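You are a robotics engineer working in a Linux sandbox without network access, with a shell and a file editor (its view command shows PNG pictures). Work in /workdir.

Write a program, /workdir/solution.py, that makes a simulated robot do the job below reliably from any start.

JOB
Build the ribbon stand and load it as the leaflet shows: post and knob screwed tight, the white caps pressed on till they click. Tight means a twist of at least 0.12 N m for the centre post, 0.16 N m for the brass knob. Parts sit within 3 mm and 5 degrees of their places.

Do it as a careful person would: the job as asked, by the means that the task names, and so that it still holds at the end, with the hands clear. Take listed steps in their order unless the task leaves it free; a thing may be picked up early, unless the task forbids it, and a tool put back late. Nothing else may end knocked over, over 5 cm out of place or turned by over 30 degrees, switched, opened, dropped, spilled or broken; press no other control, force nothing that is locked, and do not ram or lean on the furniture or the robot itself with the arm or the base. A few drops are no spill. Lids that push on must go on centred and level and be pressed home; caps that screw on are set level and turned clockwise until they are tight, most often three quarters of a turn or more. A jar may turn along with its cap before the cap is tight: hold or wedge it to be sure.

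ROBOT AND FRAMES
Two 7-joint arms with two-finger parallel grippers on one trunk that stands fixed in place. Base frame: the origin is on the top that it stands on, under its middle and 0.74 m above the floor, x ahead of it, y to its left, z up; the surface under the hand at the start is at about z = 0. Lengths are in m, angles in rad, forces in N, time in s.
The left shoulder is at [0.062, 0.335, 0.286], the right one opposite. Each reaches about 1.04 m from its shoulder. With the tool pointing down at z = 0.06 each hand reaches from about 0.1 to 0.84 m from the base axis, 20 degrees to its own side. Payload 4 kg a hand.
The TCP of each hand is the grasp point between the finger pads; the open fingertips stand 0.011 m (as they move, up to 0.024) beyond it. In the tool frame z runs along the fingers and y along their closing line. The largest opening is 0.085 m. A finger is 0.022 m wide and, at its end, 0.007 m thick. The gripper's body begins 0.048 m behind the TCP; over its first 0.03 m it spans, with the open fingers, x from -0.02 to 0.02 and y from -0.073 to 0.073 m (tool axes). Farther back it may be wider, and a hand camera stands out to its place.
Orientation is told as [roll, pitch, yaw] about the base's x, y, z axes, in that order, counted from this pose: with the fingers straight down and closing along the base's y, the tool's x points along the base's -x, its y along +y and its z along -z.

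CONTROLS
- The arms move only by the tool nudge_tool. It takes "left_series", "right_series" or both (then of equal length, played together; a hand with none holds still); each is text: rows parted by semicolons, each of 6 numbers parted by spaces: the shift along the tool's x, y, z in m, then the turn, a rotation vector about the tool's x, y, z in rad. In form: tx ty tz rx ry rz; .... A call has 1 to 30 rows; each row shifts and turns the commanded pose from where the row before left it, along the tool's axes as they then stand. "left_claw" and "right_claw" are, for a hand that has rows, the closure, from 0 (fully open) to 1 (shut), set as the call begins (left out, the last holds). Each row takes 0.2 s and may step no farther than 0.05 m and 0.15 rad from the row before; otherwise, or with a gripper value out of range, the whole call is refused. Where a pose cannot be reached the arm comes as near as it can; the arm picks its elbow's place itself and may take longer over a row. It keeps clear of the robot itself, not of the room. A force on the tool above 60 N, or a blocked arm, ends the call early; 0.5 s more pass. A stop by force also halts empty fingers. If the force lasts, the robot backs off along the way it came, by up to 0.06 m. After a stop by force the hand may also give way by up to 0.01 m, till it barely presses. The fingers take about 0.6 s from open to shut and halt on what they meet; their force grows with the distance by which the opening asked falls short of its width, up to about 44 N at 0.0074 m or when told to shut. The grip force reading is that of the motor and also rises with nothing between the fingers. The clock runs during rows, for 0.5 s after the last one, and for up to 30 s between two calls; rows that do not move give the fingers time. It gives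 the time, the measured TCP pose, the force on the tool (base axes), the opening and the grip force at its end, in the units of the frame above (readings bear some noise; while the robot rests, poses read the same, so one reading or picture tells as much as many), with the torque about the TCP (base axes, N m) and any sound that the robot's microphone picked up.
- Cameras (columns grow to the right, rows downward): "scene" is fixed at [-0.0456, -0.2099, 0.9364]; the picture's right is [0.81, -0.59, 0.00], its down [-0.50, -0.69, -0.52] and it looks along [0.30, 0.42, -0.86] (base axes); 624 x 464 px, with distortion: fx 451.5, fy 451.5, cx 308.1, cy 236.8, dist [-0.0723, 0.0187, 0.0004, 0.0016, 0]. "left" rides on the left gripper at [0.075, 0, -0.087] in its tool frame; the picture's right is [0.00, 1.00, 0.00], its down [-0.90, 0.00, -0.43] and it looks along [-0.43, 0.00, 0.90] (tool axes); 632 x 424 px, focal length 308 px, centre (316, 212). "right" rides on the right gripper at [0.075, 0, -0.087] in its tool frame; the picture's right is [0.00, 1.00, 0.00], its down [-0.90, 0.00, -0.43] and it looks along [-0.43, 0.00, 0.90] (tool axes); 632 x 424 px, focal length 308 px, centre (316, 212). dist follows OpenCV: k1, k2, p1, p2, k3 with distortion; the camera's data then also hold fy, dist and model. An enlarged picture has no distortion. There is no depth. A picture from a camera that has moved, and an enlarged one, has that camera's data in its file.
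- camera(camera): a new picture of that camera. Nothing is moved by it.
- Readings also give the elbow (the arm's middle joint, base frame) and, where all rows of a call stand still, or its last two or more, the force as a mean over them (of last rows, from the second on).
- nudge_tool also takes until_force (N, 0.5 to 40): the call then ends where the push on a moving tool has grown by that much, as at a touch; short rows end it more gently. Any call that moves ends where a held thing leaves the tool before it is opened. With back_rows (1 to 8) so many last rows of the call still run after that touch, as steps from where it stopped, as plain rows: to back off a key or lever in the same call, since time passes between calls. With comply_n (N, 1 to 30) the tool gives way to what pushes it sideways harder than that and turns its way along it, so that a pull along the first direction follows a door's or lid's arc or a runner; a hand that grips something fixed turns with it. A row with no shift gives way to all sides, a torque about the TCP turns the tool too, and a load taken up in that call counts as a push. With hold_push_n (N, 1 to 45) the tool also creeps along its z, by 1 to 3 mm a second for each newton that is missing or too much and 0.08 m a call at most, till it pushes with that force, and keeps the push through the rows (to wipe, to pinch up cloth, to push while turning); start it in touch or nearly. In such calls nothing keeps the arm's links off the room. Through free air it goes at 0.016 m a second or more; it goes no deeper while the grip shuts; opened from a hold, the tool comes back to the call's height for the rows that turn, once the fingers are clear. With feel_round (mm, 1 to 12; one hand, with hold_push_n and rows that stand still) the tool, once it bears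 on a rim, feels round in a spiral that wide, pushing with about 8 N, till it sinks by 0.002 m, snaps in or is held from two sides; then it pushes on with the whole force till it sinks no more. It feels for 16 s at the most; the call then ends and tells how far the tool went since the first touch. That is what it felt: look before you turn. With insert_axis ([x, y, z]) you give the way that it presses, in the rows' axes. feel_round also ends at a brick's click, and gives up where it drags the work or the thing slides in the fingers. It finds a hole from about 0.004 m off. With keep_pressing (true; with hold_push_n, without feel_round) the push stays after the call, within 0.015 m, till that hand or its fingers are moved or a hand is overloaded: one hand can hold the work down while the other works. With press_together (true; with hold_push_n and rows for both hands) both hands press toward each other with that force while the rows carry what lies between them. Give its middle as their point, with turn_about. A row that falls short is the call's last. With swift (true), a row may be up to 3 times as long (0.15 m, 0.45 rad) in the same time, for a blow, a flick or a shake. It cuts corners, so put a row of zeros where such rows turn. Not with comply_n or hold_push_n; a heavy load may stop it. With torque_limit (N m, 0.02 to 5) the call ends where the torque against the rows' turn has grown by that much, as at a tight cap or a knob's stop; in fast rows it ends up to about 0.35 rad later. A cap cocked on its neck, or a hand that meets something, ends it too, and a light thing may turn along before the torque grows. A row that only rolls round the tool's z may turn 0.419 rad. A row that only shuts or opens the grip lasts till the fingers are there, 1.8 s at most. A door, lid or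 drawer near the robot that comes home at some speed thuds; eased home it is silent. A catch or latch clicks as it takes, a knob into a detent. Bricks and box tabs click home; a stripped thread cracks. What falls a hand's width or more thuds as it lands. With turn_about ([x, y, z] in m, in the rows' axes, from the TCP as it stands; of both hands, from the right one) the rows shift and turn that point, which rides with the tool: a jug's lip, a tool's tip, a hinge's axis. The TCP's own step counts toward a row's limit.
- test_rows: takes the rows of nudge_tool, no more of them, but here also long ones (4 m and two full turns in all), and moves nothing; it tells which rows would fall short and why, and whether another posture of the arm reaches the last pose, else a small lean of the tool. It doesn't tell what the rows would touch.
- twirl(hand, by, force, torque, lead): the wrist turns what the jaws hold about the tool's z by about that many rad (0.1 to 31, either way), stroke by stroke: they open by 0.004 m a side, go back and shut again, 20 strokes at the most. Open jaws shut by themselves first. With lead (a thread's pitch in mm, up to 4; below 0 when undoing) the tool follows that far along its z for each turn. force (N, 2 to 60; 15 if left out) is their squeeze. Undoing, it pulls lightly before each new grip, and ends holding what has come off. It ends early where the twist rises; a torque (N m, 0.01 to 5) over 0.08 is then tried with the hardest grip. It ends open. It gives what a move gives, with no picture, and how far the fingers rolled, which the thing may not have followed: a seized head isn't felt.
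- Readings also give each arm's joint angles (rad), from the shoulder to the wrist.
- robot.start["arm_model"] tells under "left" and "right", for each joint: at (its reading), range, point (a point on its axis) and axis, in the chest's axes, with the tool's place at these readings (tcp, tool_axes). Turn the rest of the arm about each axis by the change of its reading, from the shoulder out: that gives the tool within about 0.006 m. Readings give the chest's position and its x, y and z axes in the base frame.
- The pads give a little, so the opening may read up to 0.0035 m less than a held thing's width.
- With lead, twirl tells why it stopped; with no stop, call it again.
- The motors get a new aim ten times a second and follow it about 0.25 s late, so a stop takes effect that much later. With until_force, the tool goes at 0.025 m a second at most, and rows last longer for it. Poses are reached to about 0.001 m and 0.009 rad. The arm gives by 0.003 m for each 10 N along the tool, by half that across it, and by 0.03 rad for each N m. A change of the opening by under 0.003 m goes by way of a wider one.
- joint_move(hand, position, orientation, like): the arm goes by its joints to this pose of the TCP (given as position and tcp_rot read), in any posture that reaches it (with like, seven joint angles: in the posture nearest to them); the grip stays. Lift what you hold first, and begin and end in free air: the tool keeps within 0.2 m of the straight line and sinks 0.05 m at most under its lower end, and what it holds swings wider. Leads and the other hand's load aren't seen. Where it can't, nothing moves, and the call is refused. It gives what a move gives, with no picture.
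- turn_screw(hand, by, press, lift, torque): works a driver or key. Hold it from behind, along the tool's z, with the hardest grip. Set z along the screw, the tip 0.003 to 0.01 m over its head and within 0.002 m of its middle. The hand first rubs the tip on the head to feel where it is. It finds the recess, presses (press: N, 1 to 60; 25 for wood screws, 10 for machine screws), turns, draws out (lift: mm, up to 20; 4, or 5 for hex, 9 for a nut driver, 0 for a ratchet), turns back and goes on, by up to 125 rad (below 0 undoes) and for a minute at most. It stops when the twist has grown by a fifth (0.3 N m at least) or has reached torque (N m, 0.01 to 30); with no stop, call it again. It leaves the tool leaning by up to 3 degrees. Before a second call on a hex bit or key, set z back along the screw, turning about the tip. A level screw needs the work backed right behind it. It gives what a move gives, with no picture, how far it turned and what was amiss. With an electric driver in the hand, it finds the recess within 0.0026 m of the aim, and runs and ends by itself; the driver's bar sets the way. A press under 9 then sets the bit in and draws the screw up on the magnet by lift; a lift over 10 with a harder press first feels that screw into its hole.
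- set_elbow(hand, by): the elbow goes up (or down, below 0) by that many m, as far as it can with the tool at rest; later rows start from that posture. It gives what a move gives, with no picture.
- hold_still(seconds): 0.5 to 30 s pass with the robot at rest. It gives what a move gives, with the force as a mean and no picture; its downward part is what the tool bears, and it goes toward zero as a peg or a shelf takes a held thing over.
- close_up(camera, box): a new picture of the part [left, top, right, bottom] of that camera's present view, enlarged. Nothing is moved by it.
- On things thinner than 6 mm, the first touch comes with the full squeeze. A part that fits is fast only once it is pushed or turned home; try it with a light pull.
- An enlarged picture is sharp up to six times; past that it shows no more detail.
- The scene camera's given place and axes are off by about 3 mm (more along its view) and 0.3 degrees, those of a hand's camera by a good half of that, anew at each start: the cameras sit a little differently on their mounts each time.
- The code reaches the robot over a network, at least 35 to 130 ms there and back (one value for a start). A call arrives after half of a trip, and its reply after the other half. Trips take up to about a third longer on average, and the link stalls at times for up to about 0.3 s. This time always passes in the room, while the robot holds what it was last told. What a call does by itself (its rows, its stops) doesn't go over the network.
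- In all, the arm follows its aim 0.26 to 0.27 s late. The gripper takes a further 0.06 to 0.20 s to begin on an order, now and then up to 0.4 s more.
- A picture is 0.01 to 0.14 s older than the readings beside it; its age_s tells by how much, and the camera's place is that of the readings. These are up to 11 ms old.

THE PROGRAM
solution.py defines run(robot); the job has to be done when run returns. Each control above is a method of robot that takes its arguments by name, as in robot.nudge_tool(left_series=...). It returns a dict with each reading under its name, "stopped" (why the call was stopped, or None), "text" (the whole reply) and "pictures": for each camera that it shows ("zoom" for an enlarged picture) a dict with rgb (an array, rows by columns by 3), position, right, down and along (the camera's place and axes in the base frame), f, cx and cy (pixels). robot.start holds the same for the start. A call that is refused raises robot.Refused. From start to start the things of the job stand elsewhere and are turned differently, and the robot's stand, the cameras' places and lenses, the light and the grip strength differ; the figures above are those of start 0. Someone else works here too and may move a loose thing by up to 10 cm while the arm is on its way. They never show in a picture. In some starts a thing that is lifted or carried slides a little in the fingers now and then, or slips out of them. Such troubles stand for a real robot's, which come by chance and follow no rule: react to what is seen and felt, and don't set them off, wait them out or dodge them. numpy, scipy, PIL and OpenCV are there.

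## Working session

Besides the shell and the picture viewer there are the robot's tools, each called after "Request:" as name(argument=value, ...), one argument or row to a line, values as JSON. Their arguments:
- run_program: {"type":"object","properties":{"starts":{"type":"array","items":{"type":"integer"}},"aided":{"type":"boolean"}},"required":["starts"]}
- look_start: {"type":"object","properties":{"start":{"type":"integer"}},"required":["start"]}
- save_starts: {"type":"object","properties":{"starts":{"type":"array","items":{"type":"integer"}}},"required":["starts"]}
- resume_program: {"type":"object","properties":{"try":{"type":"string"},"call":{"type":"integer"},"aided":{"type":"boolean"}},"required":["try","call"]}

Start 0 reads:
clock: 0.0
left_position: [0.4046, 0.4791, 0.2965]
left_tcp_rot: [0.0, 0.0, 0.0]
left_contact_force: [-0.4, 0.1, 0.5]
left_moment: [0.02, -0.01, 0.02]
left_gripper_width: 0.0852
left_grip_force: 0.1
left_joint angles: [0.286, 0.22, 0.867, 1.716, -0.175, 1.286, -2.524]
left_elbow: [0.1524, 0.3108, 0.6951]
right_position: [0.3762, 0.0074, 0.272]
right_tcp_rot: [0.0, 0.0, 0.0]
right_contact_force: [0.4, -0.8, -0.3]
right_moment: [0.01, 0.0, 0.04]
right_gripper_width: 0.0854
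right_grip_force: 0.0
right_joint angles: [0.815, 0.396, 0.0, 1.475, 0.0, 1.272, 2.325]
right_elbow: [0.1747, -0.2168, 0.673]
chest position: [0.0001, 0.0001, 0.2859]
chest axes: [[1.0, -0.0004, 0.0], [0.0004, 1.0, 0.0], [0.0, 0.0, 1.0]]
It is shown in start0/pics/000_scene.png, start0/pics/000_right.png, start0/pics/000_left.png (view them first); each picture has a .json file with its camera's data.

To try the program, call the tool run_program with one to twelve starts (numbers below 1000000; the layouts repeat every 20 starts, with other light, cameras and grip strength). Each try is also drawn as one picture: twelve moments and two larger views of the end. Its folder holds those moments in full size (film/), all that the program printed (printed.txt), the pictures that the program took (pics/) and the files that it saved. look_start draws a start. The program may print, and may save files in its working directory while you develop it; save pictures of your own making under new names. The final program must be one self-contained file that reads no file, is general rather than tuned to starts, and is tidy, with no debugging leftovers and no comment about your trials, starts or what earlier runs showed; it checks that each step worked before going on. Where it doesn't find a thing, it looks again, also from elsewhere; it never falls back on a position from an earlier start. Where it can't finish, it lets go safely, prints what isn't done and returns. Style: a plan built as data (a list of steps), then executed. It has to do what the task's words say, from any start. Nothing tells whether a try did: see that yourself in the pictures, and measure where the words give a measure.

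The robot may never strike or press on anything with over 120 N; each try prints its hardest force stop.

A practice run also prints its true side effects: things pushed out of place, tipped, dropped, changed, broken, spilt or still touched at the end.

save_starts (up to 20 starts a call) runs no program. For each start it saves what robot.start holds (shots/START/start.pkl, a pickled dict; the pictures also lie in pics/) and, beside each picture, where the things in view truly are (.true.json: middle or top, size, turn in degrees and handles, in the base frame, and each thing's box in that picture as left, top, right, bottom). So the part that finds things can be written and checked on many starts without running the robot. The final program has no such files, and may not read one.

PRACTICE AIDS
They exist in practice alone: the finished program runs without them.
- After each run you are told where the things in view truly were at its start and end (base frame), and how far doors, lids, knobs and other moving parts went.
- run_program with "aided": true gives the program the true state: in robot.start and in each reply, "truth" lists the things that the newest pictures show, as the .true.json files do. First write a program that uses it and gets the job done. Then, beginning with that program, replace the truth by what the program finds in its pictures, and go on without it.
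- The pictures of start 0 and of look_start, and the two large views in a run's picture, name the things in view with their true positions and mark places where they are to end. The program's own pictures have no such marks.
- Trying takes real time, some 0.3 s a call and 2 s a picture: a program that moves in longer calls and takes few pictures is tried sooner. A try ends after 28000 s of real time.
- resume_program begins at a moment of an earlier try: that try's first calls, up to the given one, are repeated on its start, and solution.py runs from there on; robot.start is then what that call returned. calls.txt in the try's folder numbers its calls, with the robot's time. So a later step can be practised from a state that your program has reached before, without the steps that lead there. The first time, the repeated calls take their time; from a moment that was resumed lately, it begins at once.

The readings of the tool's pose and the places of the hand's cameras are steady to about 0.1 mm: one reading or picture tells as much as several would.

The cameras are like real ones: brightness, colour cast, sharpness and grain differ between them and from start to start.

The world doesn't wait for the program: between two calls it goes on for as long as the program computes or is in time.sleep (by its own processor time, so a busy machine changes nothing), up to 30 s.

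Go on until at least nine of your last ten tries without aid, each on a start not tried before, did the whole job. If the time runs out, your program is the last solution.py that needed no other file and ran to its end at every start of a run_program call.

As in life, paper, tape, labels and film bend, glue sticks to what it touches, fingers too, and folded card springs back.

```bash
cd /workdir; ls -laR . | head -50; cat start0/pics/*.json; nproc; free -g; python3 -V
```

```text
.:
total 16
drwxr-xr-x  4 agent agent 4096 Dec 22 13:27 .
drwxr-xr-x 22 root  root  4096 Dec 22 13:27 ..
drwxr-xr-x  2 agent agent 4096 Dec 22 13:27 pics
drwxr-xr-x  3 agent agent 4096 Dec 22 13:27 start0

./pics:
total 8
drwxr-xr-x 2 agent agent 4096 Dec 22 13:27 .
drwxr-xr-x 4 agent agent 4096 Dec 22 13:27 ..

./start0:
total 12
drwxr-xr-x 3 agent agent 4096 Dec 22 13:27 .
drwxr-xr-x 4 agent agent 4096 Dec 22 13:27 ..
drwxr-xr-x 2 agent agent 4096 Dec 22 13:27 pics

./start0/pics:
total 1084
drwxr-xr-x 2 agent agent   4096 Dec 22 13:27 .
drwxr-xr-x 3 agent agent   4096 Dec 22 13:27 ..
-rw-r--r-- 1 agent agent    194 Jan  1  1970 000_left.json
-rw-r--r-- 1 agent agent 341849 Jan  1  1970 000_left.png
-rw-r--r-- 1 agent agent    195 Jan  1  1970 000_right.json
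-rw-r--r-- 1 agent agent 346162 Jan  1  1970 000_right.png
-rw-r--r-- 1 agent agent    276 Jan  1  1970 000_scene.json
-rw-r--r-- 1 agent agent 394490 Jan  1  1970 000_scene.png
{"position": [0.3294, 0.4791, 0.3835], "right": [0.0013, 1.0, 0.002], "down": [0.9028, -0.0021, 0.4301], "along": [0.4301, 0.0012, -0.9028], "f": 308.1, "cx": 316.0, "cy": 212.0, "age_s": 0.023}{"position": [0.3009, 0.0077, 0.3591], "right": [0.0009, 1.0, 0.0018], "down": [0.9027, -0.0016, 0.4302], "along": [0.4302, 0.0013, -0.9027], "f": 308.1, "cx": 316.0, "cy": 212.0, "age_s": 0.035}{"position": [-0.0456, -0.2099, 0.9364], "right": [0.8107, -0.5855, 0.0], "down": [-0.5011, -0.6939, -0.517], "along": [0.3027, 0.4192, -0.856], "f": 451.5, "cx": 308.1, "cy": 236.8, "fy": 451.5, "dist": [-0.0723, 0.0187, 0.0004, 0.0016, 0], "model": "radial", "age_s": 0.065}2
               total        used        free      shared  buff/cache   available
Mem:               3           0           3           0           0           3
Swap:              0           0           0
Python 3.13.15
```

View /workdir/start0/pics/000_scene.png

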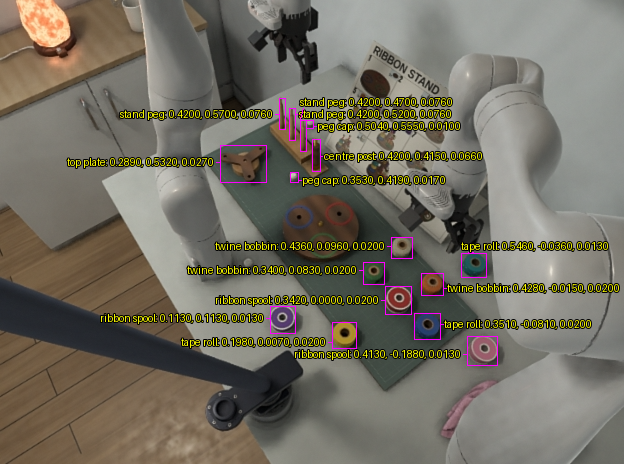

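View /workdir/start0/pics/000_right.png

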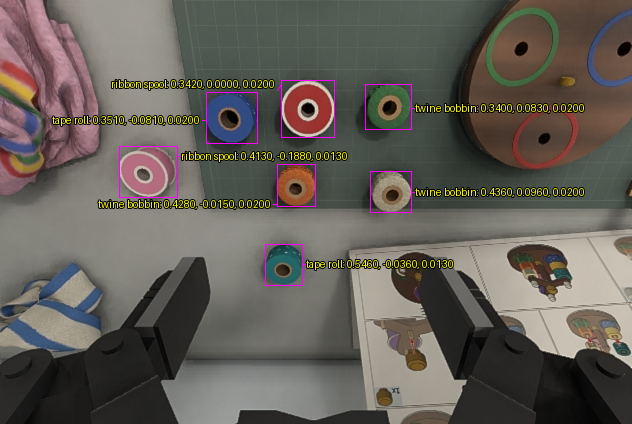

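View /workdir/start0/pics/000_left.png

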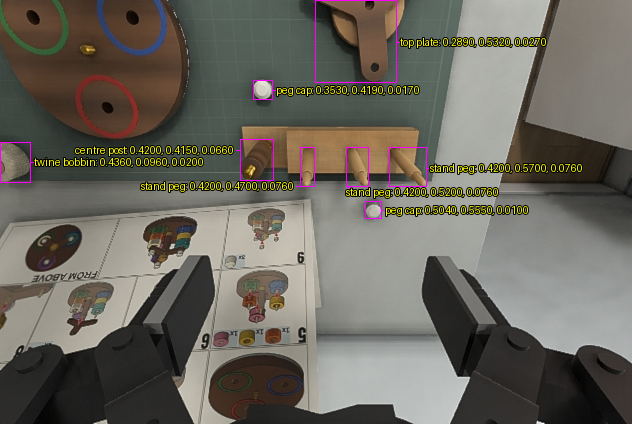

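Request:
save_starts(
  starts=[0,1,2,3,4,5,6,7,8,9,10,11,12,13,14,15,16,17,18,19],
)

```text
shots/0: start.pkl, pics/000_scene.true.json, pics/000_right.true.json, pics/000_left.true.json
shots/1: start.pkl, pics/000_scene.true.json, pics/000_right.true.json, pics/000_left.true.json
shots/2: start.pkl, pics/000_scene.true.json, pics/000_right.true.json, pics/000_left.true.json
shots/3: start.pkl, pics/000_scene.true.json, pics/000_right.true.json, pics/000_left.true.json
shots/4: start.pkl, pics/000_scene.true.json, pics/000_right.true.json, pics/000_left.true.json
shots/5: start.pkl, pics/000_scene.true.json, pics/000_right.true.json, pics/000_left.true.json
shots/6: start.pkl, pics/000_scene.true.json, pics/000_right.true.json, pics/000_left.true.json
shots/7: start.pkl, pics/000_scene.true.json, pics/000_right.true.json, pics/000_left.true.json
shots/8: start.pkl, pics/000_scene.true.json, pics/000_right.true.json, pics/000_left.true.json
shots/9: start.pkl, pics/000_scene.true.json, pics/000_right.true.json, pics/000_left.true.json
shots/10: start.pkl, pics/000_scene.true.json, pics/000_right.true.json, pics/000_left.true.json
shots/11: start.pkl, pics/000_scene.true.json, pics/000_right.true.json, pics/000_left.true.json
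shots/12: start.pkl, pics/000_scene.true.json, pics/000_right.true.json, pics/000_left.true.json
shots/13: start.pkl, pics/000_scene.true.json, pics/000_right.true.json, pics/000_left.true.json
shots/14: start.pkl, pics/000_scene.true.json, pics/000_right.true.json, pics/000_left.true.json
shots/15: start.pkl, pics/000_scene.true.json, pics/000_right.true.json, pics/000_left.true.json
shots/16: start.pkl, pics/000_scene.true.json, pics/000_right.true.json, pics/000_left.true.json
shots/17: start.pkl, pics/000_scene.true.json, pics/000_right.true.json, pics/000_left.true.json
shots/18: start.pkl, pics/000_scene.true.json, pics/000_right.true.json, pics/000_left.true.json
shots/19: start.pkl, pics/000_scene.true.json, pics/000_right.true.json, pics/000_left.true.json
```

Request:
look_start(
  start=1,
)

```text
clock: 0.0
left_position: [0.4233, 0.4624, 0.3168]
left_tcp_rot: [0.0, 0.0, 0.0]
left_contact_force: [0.8, 0.7, 0.9]
left_moment: [-0.01, -0.03, 0.01]
left_gripper_width: 0.085
left_grip_force: 0.0
left_joint angles: [0.239, 0.22, 0.744, 1.628, -0.152, 1.353, -2.616]
left_elbow: [0.1525, 0.3136, 0.6939]
right_position: [0.4531, 0.0787, 0.3196]
right_tcp_rot: [0.0, 0.0, 0.0]
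right_contact_force: [0.5, -0.4, 1.0]
right_moment: [-0.01, 0.01, -0.02]
right_gripper_width: 0.0855
right_grip_force: 0.1
right_joint angles: [0.806, 0.644, 0.009, 0.906, -0.005, 1.592, 2.342]
right_elbow: [0.2383, -0.1495, 0.6212]
chest position: [-0.0, -0.0, 0.2858]
chest axes: [[1.0, 0.0, 0.0], [0.0, 1.0, 0.0], [0.0, 0.0, 1.0]]
pictures: runs/002_start1/pics/000_scene.png, runs/002_start1/pics/000_right.png, runs/002_start1/pics/000_left.png
```

```bash
cd /workdir; ls -la shots/0 shots/0/pics; cat shots/0/pics/*.true.json; python3 -c "
import pickle
s=pickle.load(open('shots/0/start.pkl','rb'))
for k,v in s.items():
    if k=='pictures':
        for c,p in v.items(): print(c,{a:(b if a!='rgb' else b.shape) for a,b in p.items()})
    else: print(k,':',v)
"
```

```text
shots/0:
total 2436
drwxr-xr-x  3 agent agent    4096 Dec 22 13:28 .
drwxr-xr-x 22 agent agent    4096 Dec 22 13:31 ..
drwxr-xr-x  2 agent agent    4096 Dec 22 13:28 pics
-rw-r--r--  1 agent agent 2481191 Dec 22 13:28 start.pkl

shots/0/pics:
total 1088
drwxr-xr-x 2 agent agent   4096 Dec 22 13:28 .
drwxr-xr-x 3 agent agent   4096 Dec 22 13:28 ..
-rw-r--r-- 1 agent agent    194 Jan  1  1970 000_left.json
-rw-r--r-- 1 agent agent 342090 Jan  1  1970 000_left.png
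-rw-r--r-- 1 agent agent   2511 Jan  1  1970 000_left.true.json
-rw-r--r-- 1 agent agent    195 Jan  1  1970 000_right.json
-rw-r--r-- 1 agent agent 351597 Jan  1  1970 000_right.png
-rw-r--r-- 1 agent agent   2487 Jan  1  1970 000_right.true.json
-rw-r--r-- 1 agent agent    276 Jan  1  1970 000_scene.json
-rw-r--r-- 1 agent agent 381267 Jan  1  1970 000_scene.png
-rw-r--r-- 1 agent agent   2750 Jan  1  1970 000_scene.true.json
{"time_s": 0.0, "things": [{"name": "stand peg", "centre": [0.42, 0.57, 0.076], "size": [0.012, 0.012, 0.126], "yaw": -90.0, "tilt": 0, "foot_top_z": [0.013, 0.139], "box": [389, 147, 426, 186]}, {"name": "stand peg", "centre": [0.42, 0.52, 0.076], "size": [0.012, 0.012, 0.126], "yaw": -90.0, "tilt": 0, "foot_top_z": [0.013, 0.139], "box": [346, 147, 368, 186]}, {"name": "stand peg", "centre": [0.42, 0.47, 0.076], "size": [0.012, 0.012, 0.126], "yaw": -90.0, "tilt": 0, "foot_top_z": [0.013, 0.139], "box": [300, 147, 314, 186]}, {"name": "ribbon spool", "centre": [0.342, 0.0, 0.02], "size": [0.054, 0.051, 0.026], "yaw": 41.0, "tilt": 0, "foot_top_z": [0.007, 0.033]}, {"name": "ribbon spool", "centre": [0.413, -0.188, 0.013], "size": [0.054, 0.051, 0.026], "yaw": 110.0, "tilt": 0, "foot_top_z": [0.0, 0.026]}, {"name": "ribbon spool", "centre": [0.113, 0.113, 0.013], "size": [0.054, 0.051, 0.026], "yaw": -123.0, "tilt": 0, "foot_top_z": [0.0, 0.026]}, {"name": "tape roll", "centre": [0.351, -0.081, 0.02], "size": [0.048, 0.046, 0.026], "yaw": -26.0, "tilt": 0, "foot_top_z": [0.007, 0.033]}, {"name": "tape roll", "centre": [0.198, 0.007, 0.02], "size": [0.048, 0.046, 0.026], "yaw": 32.0, "tilt": 0, "foot_top_z": [0.007, 0.033]}, {"name": "tape roll", "centre": [0.546, -0.036, 0.013], "size": [0.048, 0.046, 0.026], "yaw": 14.0, "tilt": 0, "foot_top_z":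 [0.0, 0.026]}, {"name": "twine bobbin", "centre": [0.34, 0.083, 0.02], "size": [0.044, 0.041, 0.026], "yaw": 11.0, "tilt": 0, "foot_top_z": [0.007, 0.033]}, {"name": "twine bobbin", "centre": [0.428, -0.015, 0.02], "size": [0.044, 0.041, 0.026], "yaw": 34.0, "tilt": 0, "foot_top_z": [0.007, 0.033]}, {"name": "twine bobbin", "centre": [0.436, 0.096, 0.02], "size": [0.044, 0.041, 0.026], "yaw": -146.0, "tilt": 0, "foot_top_z": [0.007, 0.033], "box": [0, 142, 30, 182]}, {"name": "top plate", "centre": [0.289, 0.532, 0.027], "size": [0.125, 0.112, 0.008], "yaw": -80.0, "tilt": 0, "foot_top_z": [0.023, 0.031], "box": [315, 0, 396, 82]}, {"name": "centre post", "centre": [0.42, 0.415, 0.066], "size": [0.022, 0.022, 0.105], "yaw": -90.0, "tilt": 0, "foot_top_z": [0.013, 0.118], "box": [240, 139, 273, 180]}, {"name": "peg cap", "centre": [0.504, 0.555, 0.01], "size": [0.02, 0.02, 0.019], "yaw": 176.0, "tilt": 0, "foot_top_z": [0.0, 0.019], "box": [365, 201, 381, 218]}, {"name": "peg cap", "centre": [0.353, 0.419, 0.017], "size": [0.02, 0.02, 0.019], "yaw": -42.0, "tilt": 0, "foot_top_z": [0.007, 0.026], "box": [253, 80, 272, 99]}]}{"time_s": 0.0, "things": [{"name": "stand peg", "centre": [0.42, 0.57, 0.076], "size": [0.012, 0.012, 0.126], "yaw": -90.0, "tilt": 0, "foot_top_z": [0.013, 0.139]}, {"name": "stand peg", "centre": [0.42, 0.52, 0.076], "size": [0.012, 0.012, 0.126], "yaw": -90.0, "tilt": 0, "foot_top_z": [0.013, 0.139]}, {"name": "stand peg", "centre": [0.42, 0.47, 0.076], "size": [0.012, 0.012, 0.126], "yaw": -90.0, "tilt": 0, "foot_top_z": [0.013, 0.139]}, {"name": "ribbon spool", "centre": [0.342, 0.0, 0.02], "size": [0.054, 0.051, 0.026], "yaw": 41.0, "tilt": 0, "foot_top_z": [0.007, 0.033], "box": [281, 80, 334, 137]}, {"name": "ribbon spool", "centre": [0.413,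 -0.188, 0.013], "size": [0.054, 0.051, 0.026], "yaw": 110.0, "tilt": 0, "foot_top_z": [0.0, 0.026], "box": [119, 146, 177, 197]}, {"name": "ribbon spool", "centre": [0.113, 0.113, 0.013], "size": [0.054, 0.051, 0.026], "yaw": -123.0, "tilt": 0, "foot_top_z": [0.0, 0.026]}, {"name": "tape roll", "centre": [0.351, -0.081, 0.02], "size": [0.048, 0.046, 0.026], "yaw": -26.0, "tilt": 0, "foot_top_z": [0.007, 0.033], "box": [206, 92, 257, 143]}, {"name": "tape roll", "centre": [0.198, 0.007, 0.02], "size": [0.048, 0.046, 0.026], "yaw": 32.0, "tilt": 0, "foot_top_z": [0.007, 0.033]}, {"name": "tape roll", "centre": [0.546, -0.036, 0.013], "size": [0.048, 0.046, 0.026], "yaw": 14.0, "tilt": 0, "foot_top_z": [0.0, 0.026], "box": [265, 244, 302, 285]}, {"name": "twine bobbin", "centre": [0.34, 0.083, 0.02], "size": [0.044, 0.041, 0.026], "yaw": 11.0, "tilt": 0, "foot_top_z": [0.007, 0.033], "box": [365, 84, 411, 129]}, {"name": "twine bobbin", "centre": [0.428, -0.015, 0.02], "size": [0.044, 0.041, 0.026], "yaw": 34.0, "tilt": 0, "foot_top_z": [0.007, 0.033], "box": [277, 164, 315, 206]}, {"name": "twine bobbin", "centre": [0.436, 0.096, 0.02], "size": [0.044, 0.041, 0.026], "yaw": -146.0, "tilt": 0, "foot_top_z": [0.007, 0.033], "box": [370, 171, 411, 212]}, {"name": "top plate", "centre": [0.289, 0.532, 0.027], "size": [0.125, 0.112, 0.008], "yaw": -80.0, "tilt": 0, "foot_top_z": [0.023, 0.031]}, {"name": "centre post", "centre": [0.42, 0.415, 0.066], "size": [0.022, 0.022, 0.105], "yaw": -90.0, "tilt": 0, "foot_top_z": [0.013, 0.118]}, {"name": "peg cap", "centre": [0.504, 0.555, 0.01], "size": [0.02, 0.02, 0.019], "yaw": 176.0, "tilt": 0, "foot_top_z": [0.0, 0.019]}, {"name": "peg cap", "centre": [0.353, 0.419, 0.017], "size": [0.02, 0.02, 0.019], "yaw": -42.0, "tilt": 0, "foot_top_z":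 [0.007, 0.026]}]}{"time_s": 0.0, "things": [{"name": "stand peg", "centre": [0.42, 0.57, 0.076], "size": [0.012, 0.012, 0.126], "yaw": -90.0, "tilt": 0, "foot_top_z": [0.013, 0.139], "box": [279, 98, 285, 129]}, {"name": "stand peg", "centre": [0.42, 0.52, 0.076], "size": [0.012, 0.012, 0.126], "yaw": -90.0, "tilt": 0, "foot_top_z": [0.013, 0.139], "box": [289, 108, 295, 140]}, {"name": "stand peg", "centre": [0.42, 0.47, 0.076], "size": [0.012, 0.012, 0.126], "yaw": -90.0, "tilt": 0, "foot_top_z": [0.013, 0.139], "box": [300, 120, 306, 151]}, {"name": "ribbon spool", "centre": [0.342, 0.0, 0.02], "size": [0.054, 0.051, 0.026], "yaw": 41.0, "tilt": 0, "foot_top_z": [0.007, 0.033], "box": [385, 286, 411, 314]}, {"name": "ribbon spool", "centre": [0.413, -0.188, 0.013], "size": [0.054, 0.051, 0.026], "yaw": 110.0, "tilt": 0, "foot_top_z": [0.0, 0.026], "box": [467, 336, 497, 365]}, {"name": "ribbon spool", "centre": [0.113, 0.113, 0.013], "size": [0.054, 0.051, 0.026], "yaw": -123.0, "tilt": 0, "foot_top_z": [0.0, 0.026], "box": [270, 306, 295, 333]}, {"name": "tape roll", "centre": [0.351, -0.081, 0.02], "size": [0.048, 0.046, 0.026], "yaw": -26.0, "tilt": 0, "foot_top_z": [0.007, 0.033], "box": [414, 313, 440, 339]}, {"name": "tape roll", "centre": [0.198, 0.007, 0.02], "size": [0.048, 0.046, 0.026], "yaw": 32.0, "tilt": 0, "foot_top_z": [0.007, 0.033], "box": [332, 322, 356, 348]}, {"name": "tape roll", "centre": [0.546, -0.036, 0.013], "size": [0.048, 0.046, 0.026], "yaw": 14.0, "tilt": 0, "foot_top_z": [0.0, 0.026], "box": [461, 253, 486, 277]}, {"name": "twine bobbin", "centre": [0.34, 0.083, 0.02], "size": [0.044, 0.041, 0.026], "yaw": 11.0, "tilt": 0, "foot_top_z": [0.007, 0.033], "box": [363, 262, 384, 284]}, {"name": "twine bobbin", "centre": [0.428, -0.015, 0.02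], "size": [0.044, 0.041, 0.026], "yaw": 34.0, "tilt": 0, "foot_top_z": [0.007, 0.033], "box": [421, 273, 443, 295]}, {"name": "twine bobbin", "centre": [0.436, 0.096, 0.02], "size": [0.044, 0.041, 0.026], "yaw": -146.0, "tilt": 0, "foot_top_z": [0.007, 0.033], "box": [391, 237, 412, 258]}, {"name": "top plate", "centre": [0.289, 0.532, 0.027], "size": [0.125, 0.112, 0.008], "yaw": -80.0, "tilt": 0, "foot_top_z": [0.023, 0.031], "box": [220, 145, 266, 182]}, {"name": "centre post", "centre": [0.42, 0.415, 0.066], "size": [0.022, 0.022, 0.105], "yaw": -90.0, "tilt": 0, "foot_top_z": [0.013, 0.118], "box": [312, 139, 320, 171]}, {"name": "peg cap", "centre": [0.504, 0.555, 0.01], "size": [0.02, 0.02, 0.019], "yaw": 176.0, "tilt": 0, "foot_top_z": [0.0, 0.019], "box": [306, 120, 313, 128]}, {"name": "peg cap", "centre": [0.353, 0.419, 0.017], "size": [0.02, 0.02, 0.019], "yaw": -42.0, "tilt": 0, "foot_top_z": [0.007, 0.026], "box": [290, 172, 298, 182]}]}stopped : None
text : clock: 0.0
left_position: [0.4046, 0.4791, 0.2965]
left_tcp_rot: [0.0, 0.0, 0.0]
left_contact_force: [-0.4, 0.1, 0.5]
left_moment: [0.02, -0.01, 0.02]
left_gripper_width: 0.0852
left_grip_force: 0.1
left_joint angles: [0.286, 0.22, 0.867, 1.716, -0.175, 1.286, -2.524]
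left_elbow: [0.1524, 0.3108, 0.6951]
right_position: [0.3762, 0.0074, 0.272]
right_tcp_rot: [0.0, 0.0, 0.0]
right_contact_force: [0.4, -0.8, -0.3]
right_moment: [0.01, 0.0, 0.04]
right_gripper_width: 0.0854
right_grip_force: 0.0
right_joint angles: [0.815, 0.396, 0.0, 1.475, 0.0, 1.272, 2.325]
right_elbow: [0.1747, -0.2168, 0.673]
chest position: [0.0001, 0.0001, 0.2859]
chest axes: [[1.0, -0.0004, 0.0], [0.0004, 1.0, 0.0], [0.0, 0.0, 1.0]]
clock : 0.0
left_position : [0.4046, 0.4791, 0.2965]
left_tcp_rot : [0.0, 0.0, 0.0]
left_contact_force : [-0.4, 0.1, 0.5]
left_moment : [0.02, -0.01, 0.02]
left_gripper_width : 0.0852
left_grip_force : 0.1
left_joint angles : [0.286, 0.22, 0.867, 1.716, -0.175, 1.286, -2.524]
left_elbow : [0.1524, 0.3108, 0.6951]
right_position : [0.3762, 0.0074, 0.272]
right_tcp_rot : [0.0, 0.0, 0.0]
right_contact_force : [0.4, -0.8, -0.3]
right_moment : [0.01, 0.0, 0.04]
right_gripper_width : 0.0854
right_grip_force : 0.0
right_joint angles : [0.815, 0.396, 0.0, 1.475, 0.0, 1.272, 2.325]
right_elbow : [0.1747, -0.2168, 0.673]
chest position : [0.0001, 0.0001, 0.2859]
chest axes : [[1.0, -0.0004, 0.0], [0.0004, 1.0, 0.0], [0.0, 0.0, 1.0]]
scene {'position': array([-0.0456, -0.2099,  0.9364]), 'right': array([ 0.8107, -0.5855,  0.    ]), 'down': array([-0.5011, -0.6939, -0.517 ]), 'along': array([ 0.3027,  0.4192, -0.856 ]), 'f': 451.5, 'cx': 308.1, 'cy': 236.8, 'fy': 451.5, 'dist': array([-0.0723,  0.0187,  0.0004,  0.0016,  0.    ]), 'model': 'radial', 'age_s': 0.065, 'rgb': (464, 624, 3)}
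right {'position': array([0.3009, 0.0077, 0.3591]), 'right': array([9.0e-04, 1.0e+00, 1.8e-03]), 'down': array([ 0.9027, -0.0016,  0.4302]), 'along': array([ 0.4302,  0.0013, -0.9027]), 'f': 308.1, 'cx': 316.0, 'cy': 212.0, 'age_s': 0.035, 'rgb': (424, 632, 3)}
left {'position': array([0.3294, 0.4791, 0.3835]), 'right': array([0.0013, 1.    , 0.002 ]), 'down': array([ 0.9028, -0.0021,  0.4301]), 'along': array([ 0.4301,  0.0012, -0.9028]), 'f': 308.1, 'cx': 316.0, 'cy': 212.0, 'age_s': 0.023, 'rgb': (424, 632, 3)}
arm_model : {'left': {'at': [0.28711, 0.22026, 0.8676, 1.71583, -0.17453, 1.28596, -2.52322], 'range': [[-3.05433, 3.05433], [-2.19911, 2.19911], [-3.05433, 3.05433], [0.03491, 2.53073], [-3.05433, 3.05433], [-2.04204, 2.04204], [-3.05433, 3.05433]], 'point': [[0.06, 0.33, -0.1283], [0.0615, 0.3352, 0.0], [0.1074, 0.3283, 0.2053], [0.1549, 0.3099, 0.4096], [0.3213, 0.4205, 0.35], [0.4043, 0.4793, 0.3202], [0.4044, 0.4792, 0.1528]], 'axis': [[0.0, 0.0, -1.0], [0.2831, 0.9591, 0.0], [0.2096, -0.0619, 0.9758], [-0.5308, 0.831, 0.1667], [0.7823, 0.556, -0.2809], [-0.5793, 0.8151, 0.0001], [0.0, 0.0001, -1.0]], 'slides': [False, False, False, False, False, False, False], 'tcp': [0.4044, 0.4792, 0.0107], 'tool_axes': [[-1.0, 0.0004, 0.0], [0.0004, 1.0, 0.0001], [0.0, 0.0001, -1.0]]}, 'right': {'at': [0.81472, 0.39532, -0.00087, 1.47445, 0.00017, 1.27147, 2.32548], 'range': [[-3.05433, 3.05433], [-2.19911, 2.19911], [-3.05433, 3.05433], [0.03491, 2.53073], [-3.05433, 3.05433], [-2.04204, 2.04204], [-3.05433, 3.05433]], 'point': [[0.06, -0.33, -0.1283], [0.0639, -0.3337, 0.0], [0.1241, -0.2791, 0.1942], [0.1751, -0.2158, 0.3883], [0.3069, -0.0664, 0.3269], [0.3762, 0.0075, 0.2957], [0.3761, 0.0076, 0.1283]], 'axis': [[0.0, 0.0, 1.0], [-0.7276, 0.686, 0.0], [-0.2642, -0.2802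, -0.9229], [-0.7281, 0.6854, 0.0003], [-0.655, -0.6959, 0.2946], [-0.7282, 0.6854, 0.0001], [-0.0001, -0.0002, 1.0]], 'slides': [False, False, False, False, False, False, False], 'tcp': [0.3761, 0.0077, -0.0138], 'tool_axes': [[-1.0, 0.0004, -0.0001], [0.0004, 1.0, 0.0002], [0.0001, 0.0002, -1.0]]}}
```

View /workdir/runs/002_start1/pics/000_scene.png

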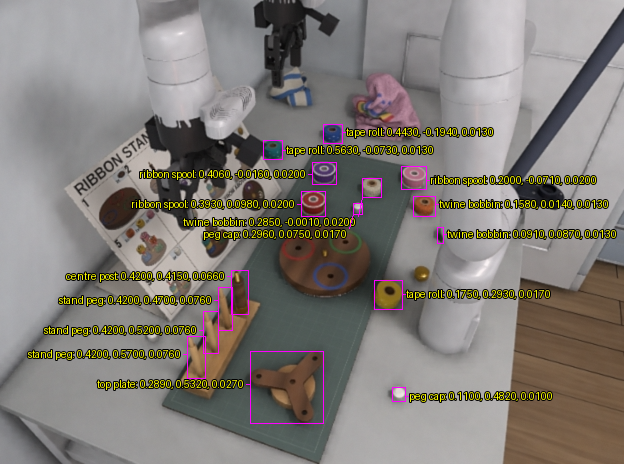

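```bash
cd /workdir; mkdir -p tmp; cat > tmp/survey.py <<'E'
import pickle, json, numpy as np, cv2
from PIL import Image
ims=[]
for i in range(20):
    s=pickle.load(open(f'shots/{i}/start.pkl','rb'))
    p=s['pictures']['scene']
    print(i,'cam',p['position'],p['along'],p['f'],p['rgb'].shape, p.get('dist'),p.get('model'),'L',s['left_position'],'R',s['right_position'],s['chest position'], s['pictures']['left']['f'],s['pictures']['left']['rgb'].shape, s['pictures']['left'].get('dist'))
    im=cv2.resize(p['rgb'],(624,464)); cv2.putText(im,str(i),(5,25),0,1,(255,0,0),2); ims.append(im)
for k in range(0,20,6):
    g=ims[k:k+6]
    while len(g)<6: g.append(np.zeros_like(ims[0]))
    Image.fromarray(np.vstack([np.hstack(g[:3]),np.hstack(g[3:])])).save(f'tmp/sc{k//6}.png')
import collections
d=collections.defaultdict(list)
for i in range(20):
    t=json.load(open(f'shots/{i}/pics/000_scene.true.json'))['things']
    for x in t: d[x['name']].append((i,x['centre'],x['size'],x['yaw'],x['tilt'],x['foot_top_z']))
for k,v in d.items():
    print(k,len(v))
    if k in('ribbon spool','tape roll','twine bobbin','stand peg'):
        a=np.array([x[1] for x in v]); print(a.min(0),a.max(0), set(tuple(x[2]) for x in v), [(x[0],x[4],x[5]) for x in v if x[4]])
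    else:
        for x in v: print('   ',x)
E
python3 tmp/survey.py
```

```text
0 cam [-0.0456 -0.2099  0.9364] [ 0.3027  0.4192 -0.856 ] 451.5 (464, 624, 3) [-0.0723  0.0187  0.0004  0.0016  0.    ] radial L [0.4046, 0.4791, 0.2965] R [0.3762, 0.0074, 0.272] [0.0001, 0.0001, 0.2859] 308.1 (424, 632, 3) None
1 cam [0.108  0.9022 0.7637] [ 0.2414 -0.6676 -0.7043] 504.4 (464, 624, 3) [-0.0723  0.0187  0.0004  0.0016  0.    ] radial L [0.4233, 0.4624, 0.3168] R [0.4531, 0.0787, 0.3196] [-0.0, -0.0, 0.2858] 308.1 (424, 632, 3) None
2 cam [-0.0185  0.0049  1.0373] [ 0.2771 -0.0517 -0.9595] 505.0 (464, 624, 3) [-0.0723  0.0187  0.0004  0.0016  0.    ] radial L [0.4437, 0.121, 0.3148] R [0.4189, -0.1897, 0.3318] [-0.0, -0.0001, 0.2858] 308.1 (424, 632, 3) None
3 cam [0.1442 0.8204 0.4153] [ 0.2543 -0.8977 -0.3599] 520.6 (464, 624, 3) [-0.0723  0.0187  0.0004  0.0016  0.    ] radial L [0.4258, 0.1739, 0.2793] R [0.4874, -0.2406, 0.2663] [0.0, 0.0, 0.2858] 308.1 (424, 632, 3) None
4 cam [-0.0367  0.0819  1.0922] [ 0.2307 -0.0982 -0.9681] 493.6 (464, 624, 3) [-0.0723  0.0187  0.0004  0.0016  0.    ] radial L [0.4462, 0.3105, 0.2753] R [0.3742, -0.0393, 0.3546] [0.0001, 0.0001, 0.2858] 308.1 (424, 632, 3) None
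5 cam [-0.0779 -0.0911  1.0702] [ 0.3883 -0.0018 -0.9215] 541.3 (464, 624, 3) [-0.0723  0.0187  0.0004  0.0016  0.    ] radial L [0.435, 0.1491, 0.2795] R [0.4542, -0.2986, 0.3189] [0.0002, -0.0, 0.2857] 308.1 (424, 632, 3) None
6 cam [-0.0089  0.9445  0.7057] [ 0.3136 -0.6893 -0.6531] 441.7 (464, 624, 3) [-0.0723  0.0187  0.0004  0.0016  0.    ] radial L [0.3942, 0.5702, 0.2909] R [0.3762, 0.0004, 0.3368] [0.0, 0.0001, 0.286] 308.1 (424, 632, 3) None
7 cam [-0.2512  0.8497  0.7342] [ 0.4516 -0.6354 -0.6264] 534.1 (464, 624, 3) [-0.0723  0.0187  0.0004  0.0016  0.    ] radial L [0.4372, 0.4497, 0.2671] R [0.3729, 0.0512, 0.3265] [0.0, 0.0002, 0.2857] 308.1 (424, 632, 3) None
8 cam [0.0755 0.9209 0.7409] [ 0.2171 -0.7388 -0.638 ] 551.2 (464, 624, 3) [-0.0723  0.0187  0.0004  0.0016  0.    ] radial L [0.4668, 0.5192, 0.3324] R [0.3745, 0.034, 0.3392] [-0.0001, 0.0002, 0.2857] 308.1 (424, 632, 3) None
9 cam [0.0769 0.8621 0.6386] [ 0.2597 -0.7508 -0.6073] 518.6 (464, 624, 3) [-0.0723  0.0187  0.0004  0.0016  0.    ] radial L [0.44, 0.4303, 0.2714] R [0.375, -0.0311, 0.3125] [0.0001, -0.0001, 0.2858] 308.1 (424, 632, 3) None
10 cam [-0.3906  0.7087  1.0491] [ 0.5174 -0.4841 -0.7057] 583.0 (464, 624, 3) [-0.0723  0.0187  0.0004  0.0016  0.    ] radial L [0.3905, 0.3787, 0.3557] R [0.3761, 0.0016, 0.3539] [0.0002, 0.0, 0.2858] 308.1 (424, 632, 3) None
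11 cam [-0.1839 -0.3134  0.8133] [ 0.445   0.475  -0.7591] 484.0 (464, 624, 3) [-0.0723  0.0187  0.0004  0.0016  0.    ] radial L [0.4298, 0.4259, 0.2616] R [0.3755, -0.0246, 0.2738] [-0.0002, -0.0001, 0.2858] 308.1 (424, 632, 3) None
12 cam [0.0306 0.9761 0.6798] [ 0.331  -0.7045 -0.6278] 456.9 (464, 624, 3) [-0.0723  0.0187  0.0004  0.0016  0.    ] radial L [0.3907, 0.5974, 0.3242] R [0.376, 0.0153, 0.347] [0.0002, -0.0, 0.2858] 308.1 (424, 632, 3) None
13 cam [-0.1521  0.4318  0.8324] [ 0.4564 -0.4716 -0.7545] 533.6 (464, 624, 3) [-0.0723  0.0187  0.0004  0.0016  0.    ] radial L [0.4181, 0.1913, 0.2953] R [0.442, -0.1259, 0.3121] [0.0, -0.0002, 0.2859] 308.1 (424, 632, 3) None
14 cam [-0.0845 -0.2577  0.9127] [ 0.3909  0.4734 -0.7894] 434.0 (464, 624, 3) [-0.0723  0.0187  0.0004  0.0016  0.    ] radial L [0.3991, 0.5358, 0.3578] R [0.3757, 0.0193, 0.2558] [-0.0, 0.0001, 0.2859] 308.1 (424, 632, 3) None
15 cam [-0.2321 -0.5438  1.2405] [ 0.3925  0.4204 -0.818 ] 583.0 (464, 624, 3) [-0.0723  0.0187  0.0004  0.0016  0.    ] radial L [0.4032, 0.2209, 0.3432] R [0.4412, -0.1296, 0.3063] [0.0, -0.0001, 0.2859] 308.1 (424, 632, 3) None
16 cam [-0.1963 -0.2472  0.8021] [ 0.5576  0.4238 -0.7138] 523.8 (464, 624, 3) [-0.0723  0.0187  0.0004  0.0016  0.    ] radial L [0.4716, 0.5456, 0.273] R [0.3764, 0.0086, 0.3408] [0.0001, -0.0001, 0.2856] 308.1 (424, 632, 3) None
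17 cam [-0.053  -0.2496  0.8345] [ 0.3596  0.523  -0.7728] 403.8 (464, 624, 3) [-0.0723  0.0187  0.0004  0.0016  0.    ] radial L [0.4244, 0.5574, 0.3226] R [0.3761, 0.0091, 0.3097] [0.0, 0.0, 0.2857] 308.1 (424, 632, 3) None
18 cam [-0.2198  1.0529  0.3607] [ 0.5874 -0.7705 -0.2476] 565.6 (464, 624, 3) [-0.0723  0.0187  0.0004  0.0016  0.    ] radial L [0.5028, 0.5832, 0.2544] R [0.3764, 0.0012, 0.2601] [-0.0002, -0.0, 0.2859] 308.1 (424, 632, 3) None
19 cam [0.0592 0.1162 1.0796] [ 0.2487  0.1361 -0.959 ] 523.0 (464, 624, 3) [-0.0723  0.0187  0.0004  0.0016  0.    ] radial L [0.4016, 0.5275, 0.3393] R [0.3754, 0.025, 0.2933] [-0.0001, -0.0001, 0.2859] 308.1 (424, 632, 3) None
stand peg 60
[0.37  0.17  0.076] [0.42  0.57  0.076] {(0.012, 0.012, 0.126)} []
ribbon spool 59
[ 0.081 -0.506  0.013] [0.577 0.171 0.02 ] {(0.054, 0.051, 0.026)} [(6, 8, [-0.001, 0.035]), (7, 10, [0.0, 0.035]), (8, 9, [-0.001, 0.035]), (10, 14, [0.0, 0.038]), (10, 9, [-0.001, 0.034]), (11, 10, [0.0, 0.035]), (12, 9, [0.0, 0.034]), (12, 12, [-0.002, 0.038]), (13, 11, [-0.001, 0.036]), (15, 9, [-0.001, 0.035]), (16, 10, [0.0, 0.035]), (19, 9, [-0.001, 0.035])]
tape roll 58
[ 0.056 -0.449  0.013] [0.563 0.322 0.02 ] {(0.048, 0.046, 0.026)} [(1, 10, [-0.001, 0.035]), (3, 10, [0.0, 0.035]), (4, 9, [-0.001, 0.034]), (5, 10, [-0.001, 0.035]), (6, 13, [-0.001, 0.037]), (19, 9, [0.0, 0.033])]
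twine bobbin 57
[ 0.066 -0.475  0.013] [0.588 0.18  0.02 ] {(0.044, 0.041, 0.026)} [(4, 12, [0.0, 0.035]), (7, 11, [-0.001, 0.035]), (13, 13, [-0.002, 0.037]), (14, 12, [-0.001, 0.035]), (15, 10, [-0.001, 0.035])]
top plate 20
    (0, [0.289, 0.532, 0.027], [0.125, 0.112, 0.008], -80.0, 0, [0.023, 0.031])
    (1, [0.289, 0.532, 0.027], [0.125, 0.112, 0.008], -80.0, 0, [0.023, 0.031])
    (2, [0.289, 0.232, 0.027], [0.125, 0.112, 0.008], -80.0, 0, [0.023, 0.031])
    (3, [0.289, 0.232, 0.027], [0.125, 0.112, 0.008], -80.0, 0, [0.023, 0.031])
    (4, [0.239, 0.282, 0.027], [0.125, 0.112, 0.008], -80.0, 0, [0.023, 0.031])
    (5, [0.289, 0.232, 0.027], [0.125, 0.112, 0.008], -80.0, 0, [0.023, 0.031])
    (6, [0.289, 0.532, 0.027], [0.125, 0.112, 0.008], -80.0, 0, [0.023, 0.031])
    (7, [0.239, 0.482, 0.027], [0.125, 0.112, 0.008], -80.0, 0, [0.023, 0.031])
    (8, [0.289, 0.432, 0.027], [0.125, 0.112, 0.008], -80.0, 0, [0.023, 0.031])
    (9, [0.289, 0.432, 0.027], [0.125, 0.112, 0.008], -80.0, 0, [0.023, 0.031])
    (10, [0.239, 0.382, 0.027], [0.125, 0.112, 0.008], -80.0, 0, [0.023, 0.031])
    (11, [0.289, 0.432, 0.027], [0.125, 0.112, 0.008], -80.0, 0, [0.023, 0.031])
    (12, [0.289, 0.532, 0.027], [0.125, 0.112, 0.008], -80.0, 0, [0.023, 0.031])
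    (13, [0.289, 0.232, 0.027], [0.125, 0.112, 0.008], -80.0, 0, [0.023, 0.031])
    (14, [0.289, 0.532, 0.027], [0.125, 0.112, 0.008], -80.0, 0, [0.023, 0.031])
    (15, [0.289, 0.332, 0.027], [0.125, 0.112, 0.008], -80.0, 0, [0.023, 0.031])
    (16, [0.289, 0.532, 0.027], [0.125, 0.112, 0.008], -80.0, 0, [0.023, 0.031])
    (17, [0.289, 0.532, 0.027], [0.125, 0.112, 0.008], -80.0, 0, [0.023, 0.031])
    (18, [0.289, 0.532, 0.027], [0.125, 0.112, 0.008], -80.0, 0, [0.023, 0.031])
    (19, [0.289, 0.532, 0.027], [0.125, 0.112, 0.008], -80.0, 0, [0.023, 0.031])
centre post 20
    (0, [0.42, 0.415, 0.066], [0.022, 0.022, 0.105], -90.0, 0, [0.013, 0.118])
    (1, [0.42, 0.415, 0.066], [0.022, 0.022, 0.105], -90.0, 0, [0.013, 0.118])
    (2, [0.42, 0.115, 0.066], [0.022, 0.022, 0.105], -90.0, 0, [0.013, 0.118])
    (3, [0.42, 0.115, 0.066], [0.022, 0.022, 0.105], -90.0, 0, [0.013, 0.118])
    (4, [0.37, 0.165, 0.066], [0.022, 0.022, 0.105], -90.0, 0, [0.013, 0.118])
    (5, [0.42, 0.115, 0.066], [0.022, 0.022, 0.105], -90.0, 0, [0.013, 0.118])
    (6, [0.42, 0.415, 0.066], [0.022, 0.022, 0.105], -90.0, 0, [0.013, 0.118])
    (7, [0.37, 0.365, 0.066], [0.022, 0.022, 0.105], -90.0, 0, [0.013, 0.118])
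    (8, [0.42, 0.315, 0.066], [0.022, 0.022, 0.105], -90.0, 0, [0.013, 0.118])
    (9, [0.42, 0.315, 0.066], [0.022, 0.022, 0.105], -90.0, 0, [0.013, 0.118])
    (10, [0.37, 0.265, 0.066], [0.022, 0.022, 0.105], -90.0, 0, [0.013, 0.118])
    (11, [0.42, 0.315, 0.066], [0.022, 0.022, 0.105], -90.0, 0, [0.013, 0.118])
    (12, [0.42, 0.415, 0.066], [0.022, 0.022, 0.105], -90.0, 0, [0.013, 0.118])
    (13, [0.42, 0.115, 0.066], [0.022, 0.022, 0.105], -90.0, 0, [0.013, 0.118])
    (14, [0.42, 0.415, 0.066], [0.022, 0.022, 0.105], -90.0, 0, [0.013, 0.118])
    (15, [0.42, 0.215, 0.066], [0.022, 0.022, 0.105], -90.0, 0, [0.013, 0.118])
    (16, [0.42, 0.415, 0.066], [0.022, 0.022, 0.105], -90.0, 0, [0.013, 0.118])
    (17, [0.42, 0.415, 0.066], [0.022, 0.022, 0.105], -90.0, 0, [0.013, 0.118])
    (18, [0.42, 0.415, 0.066], [0.022, 0.022, 0.105], -90.0, 0, [0.013, 0.118])
    (19, [0.42, 0.415, 0.066], [0.022, 0.022, 0.105], -90.0, 0, [0.013, 0.118])
peg cap 44
    (0, [0.504, 0.555, 0.01], [0.02, 0.02, 0.019], 176.0, 0, [0.0, 0.019])
    (0, [0.353, 0.419, 0.017], [0.02, 0.02, 0.019], -42.0, 0, [0.007, 0.026])
    (1, [0.11, 0.482, 0.01], [0.02, 0.02, 0.019], -160.0, 0, [0.0, 0.019])
    (1, [0.296, 0.075, 0.017], [0.02, 0.02, 0.019], -169.0, 0, [0.007, 0.026])
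    (2, [0.2, 0.0, 0.017], [0.02, 0.02, 0.019], -89.0, 0, [0.007, 0.026])
    (2, [0.208, 0.113, 0.017], [0.02, 0.02, 0.019], 88.0, 0, [0.007, 0.026])
    (3, [0.318, 0.081, 0.017], [0.02, 0.02, 0.019], 2.0, 0, [0.007, 0.026])
    (3, [0.53, 0.248, 0.01], [0.02, 0.02, 0.019], -103.0, 0, [0.0, 0.019])
    (4, [0.452, 0.293, 0.01], [0.02, 0.02, 0.019], 132.0, 0, [0.0, 0.019])
    (4, [0.35, -0.122, 0.017], [0.02, 0.02, 0.019], 113.0, 0, [0.007, 0.026])
    (5, [0.506, 0.228, 0.01], [0.02, 0.02, 0.019], -10.0, 0, [0.0, 0.019])
    (5, [0.548, 0.264, 0.01], [0.02, 0.02, 0.019], -119.0, 0, [0.0, 0.019])
    (6, [0.439, 0.156, 0.017], [0.02, 0.02, 0.019], -88.0, 0, [0.007, 0.026])
    (6, [0.13, 0.405, 0.01], [0.02, 0.02, 0.019], 169.0, 0, [0.0, 0.019])
    (7, [0.397, 0.065, 0.017], [0.02, 0.02, 0.019], -167.0, 0, [0.007, 0.026])
    (7, [0.24, 0.388, 0.017], [0.02, 0.02, 0.019], -94.0, 0, [0.007, 0.026])
    (7, [0.373, 0.567, 0.017], [0.02, 0.02, 0.019], 180.0, 0, [0.007, 0.026])
    (8, [0.559, 0.502, 0.01], [0.02, 0.02, 0.019], 64.0, 0, [0.0, 0.019])
    (8, [0.212, 0.33, 0.017], [0.02, 0.02, 0.019], 30.0, 0, [0.007, 0.026])
    (8, [0.185, 0.094, 0.013], [0.02, 0.02, 0.019], 151.0, 26, [-0.001, 0.027])
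    (9, [0.177, 0.066, 0.01], [0.02, 0.02, 0.019], 87.0, 88, [-0.004, 0.024])
    (9, [0.529, 0.39, 0.01], [0.02, 0.02, 0.019], -54.0, 0, [0.0, 0.019])
    (9, [0.108, 0.243, 0.01], [0.02, 0.02, 0.019], 168.0, 0, [0.0, 0.019])
    (10, [0.427, 0.374, 0.013], [0.02, 0.02, 0.019], -45.0, 23, [-0.002, 0.027])
    (10, [0.129, 0.12, 0.01], [0.02, 0.02, 0.019], 178.0, 0, [0.0, 0.019])
    (11, [0.104, 0.245, 0.01], [0.02, 0.02, 0.019], -146.0, 0, [0.0, 0.019])
    (11, [0.524, 0.456, 0.01], [0.02, 0.02, 0.019], 26.0, 0, [0.0, 0.019])
    (12, [0.541, 0.548, 0.01], [0.02, 0.02, 0.019], 114.0, 0, [0.0, 0.019])
    (12, [0.137, 0.422, 0.01], [0.02, 0.02, 0.019], -52.0, 0, [0.0, 0.019])
    (13, [0.304, 0.104, 0.017], [0.02, 0.02, 0.019], 37.0, 0, [0.007, 0.026])
    (13, [0.185, 0.027, 0.01], [0.02, 0.02, 0.019], -172.0, 0, [0.0, 0.019])
    (14, [0.269, 0.414, 0.017], [0.02, 0.02, 0.019], -15.0, 0, [0.007, 0.026])
    (14, [0.138, 0.379, 0.01], [0.02, 0.02, 0.019], -54.0, 0, [0.0, 0.019])
    (15, [0.391, 0.482, 0.01], [0.02, 0.02, 0.019], 141.0, 90, [-0.002, 0.021])
    (15, [0.198, 0.217, 0.017], [0.02, 0.02, 0.019], 81.0, 0, [0.007, 0.026])
    (15, [0.109, 0.161, 0.01], [0.02, 0.02, 0.019], -145.0, 0, [0.0, 0.019])
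    (16, [0.448, 0.64, 0.013], [0.02, 0.02, 0.019], -149.0, 25, [-0.002, 0.027])
    (16, [0.182, 0.312, 0.01], [0.02, 0.02, 0.019], 118.0, 0, [0.0, 0.019])
    (17, [0.153, 0.343, 0.01], [0.02, 0.02, 0.019], 10.0, 0, [0.0, 0.019])
    (17, [0.173, 0.228, 0.01], [0.02, 0.02, 0.019], 130.0, 0, [0.0, 0.019])
    (18, [0.447, 0.224, 0.017], [0.02, 0.02, 0.019], 43.0, 0, [0.007, 0.026])
    (18, [0.444, 0.672, 0.01], [0.02, 0.02, 0.019], 8.0, 0, [0.0, 0.019])
    (19, [0.515, 0.345, 0.01], [0.02, 0.02, 0.019], 42.0, 90, [-0.003, 0.023])
    (19, [0.498, 0.276, 0.01], [0.02, 0.02, 0.019], 178.0, 180, [0.0, 0.019])
brass knob 1
    (18, [0.301, 0.648, 0.012], [0.03, 0.03, 0.024], 49.0, 0, [0.0, 0.024])
peg block 1
    (18, [0.42, 0.492, 0.02], [0.205, 0.05, 0.026], -90.0, 0, [0.007, 0.033])
```

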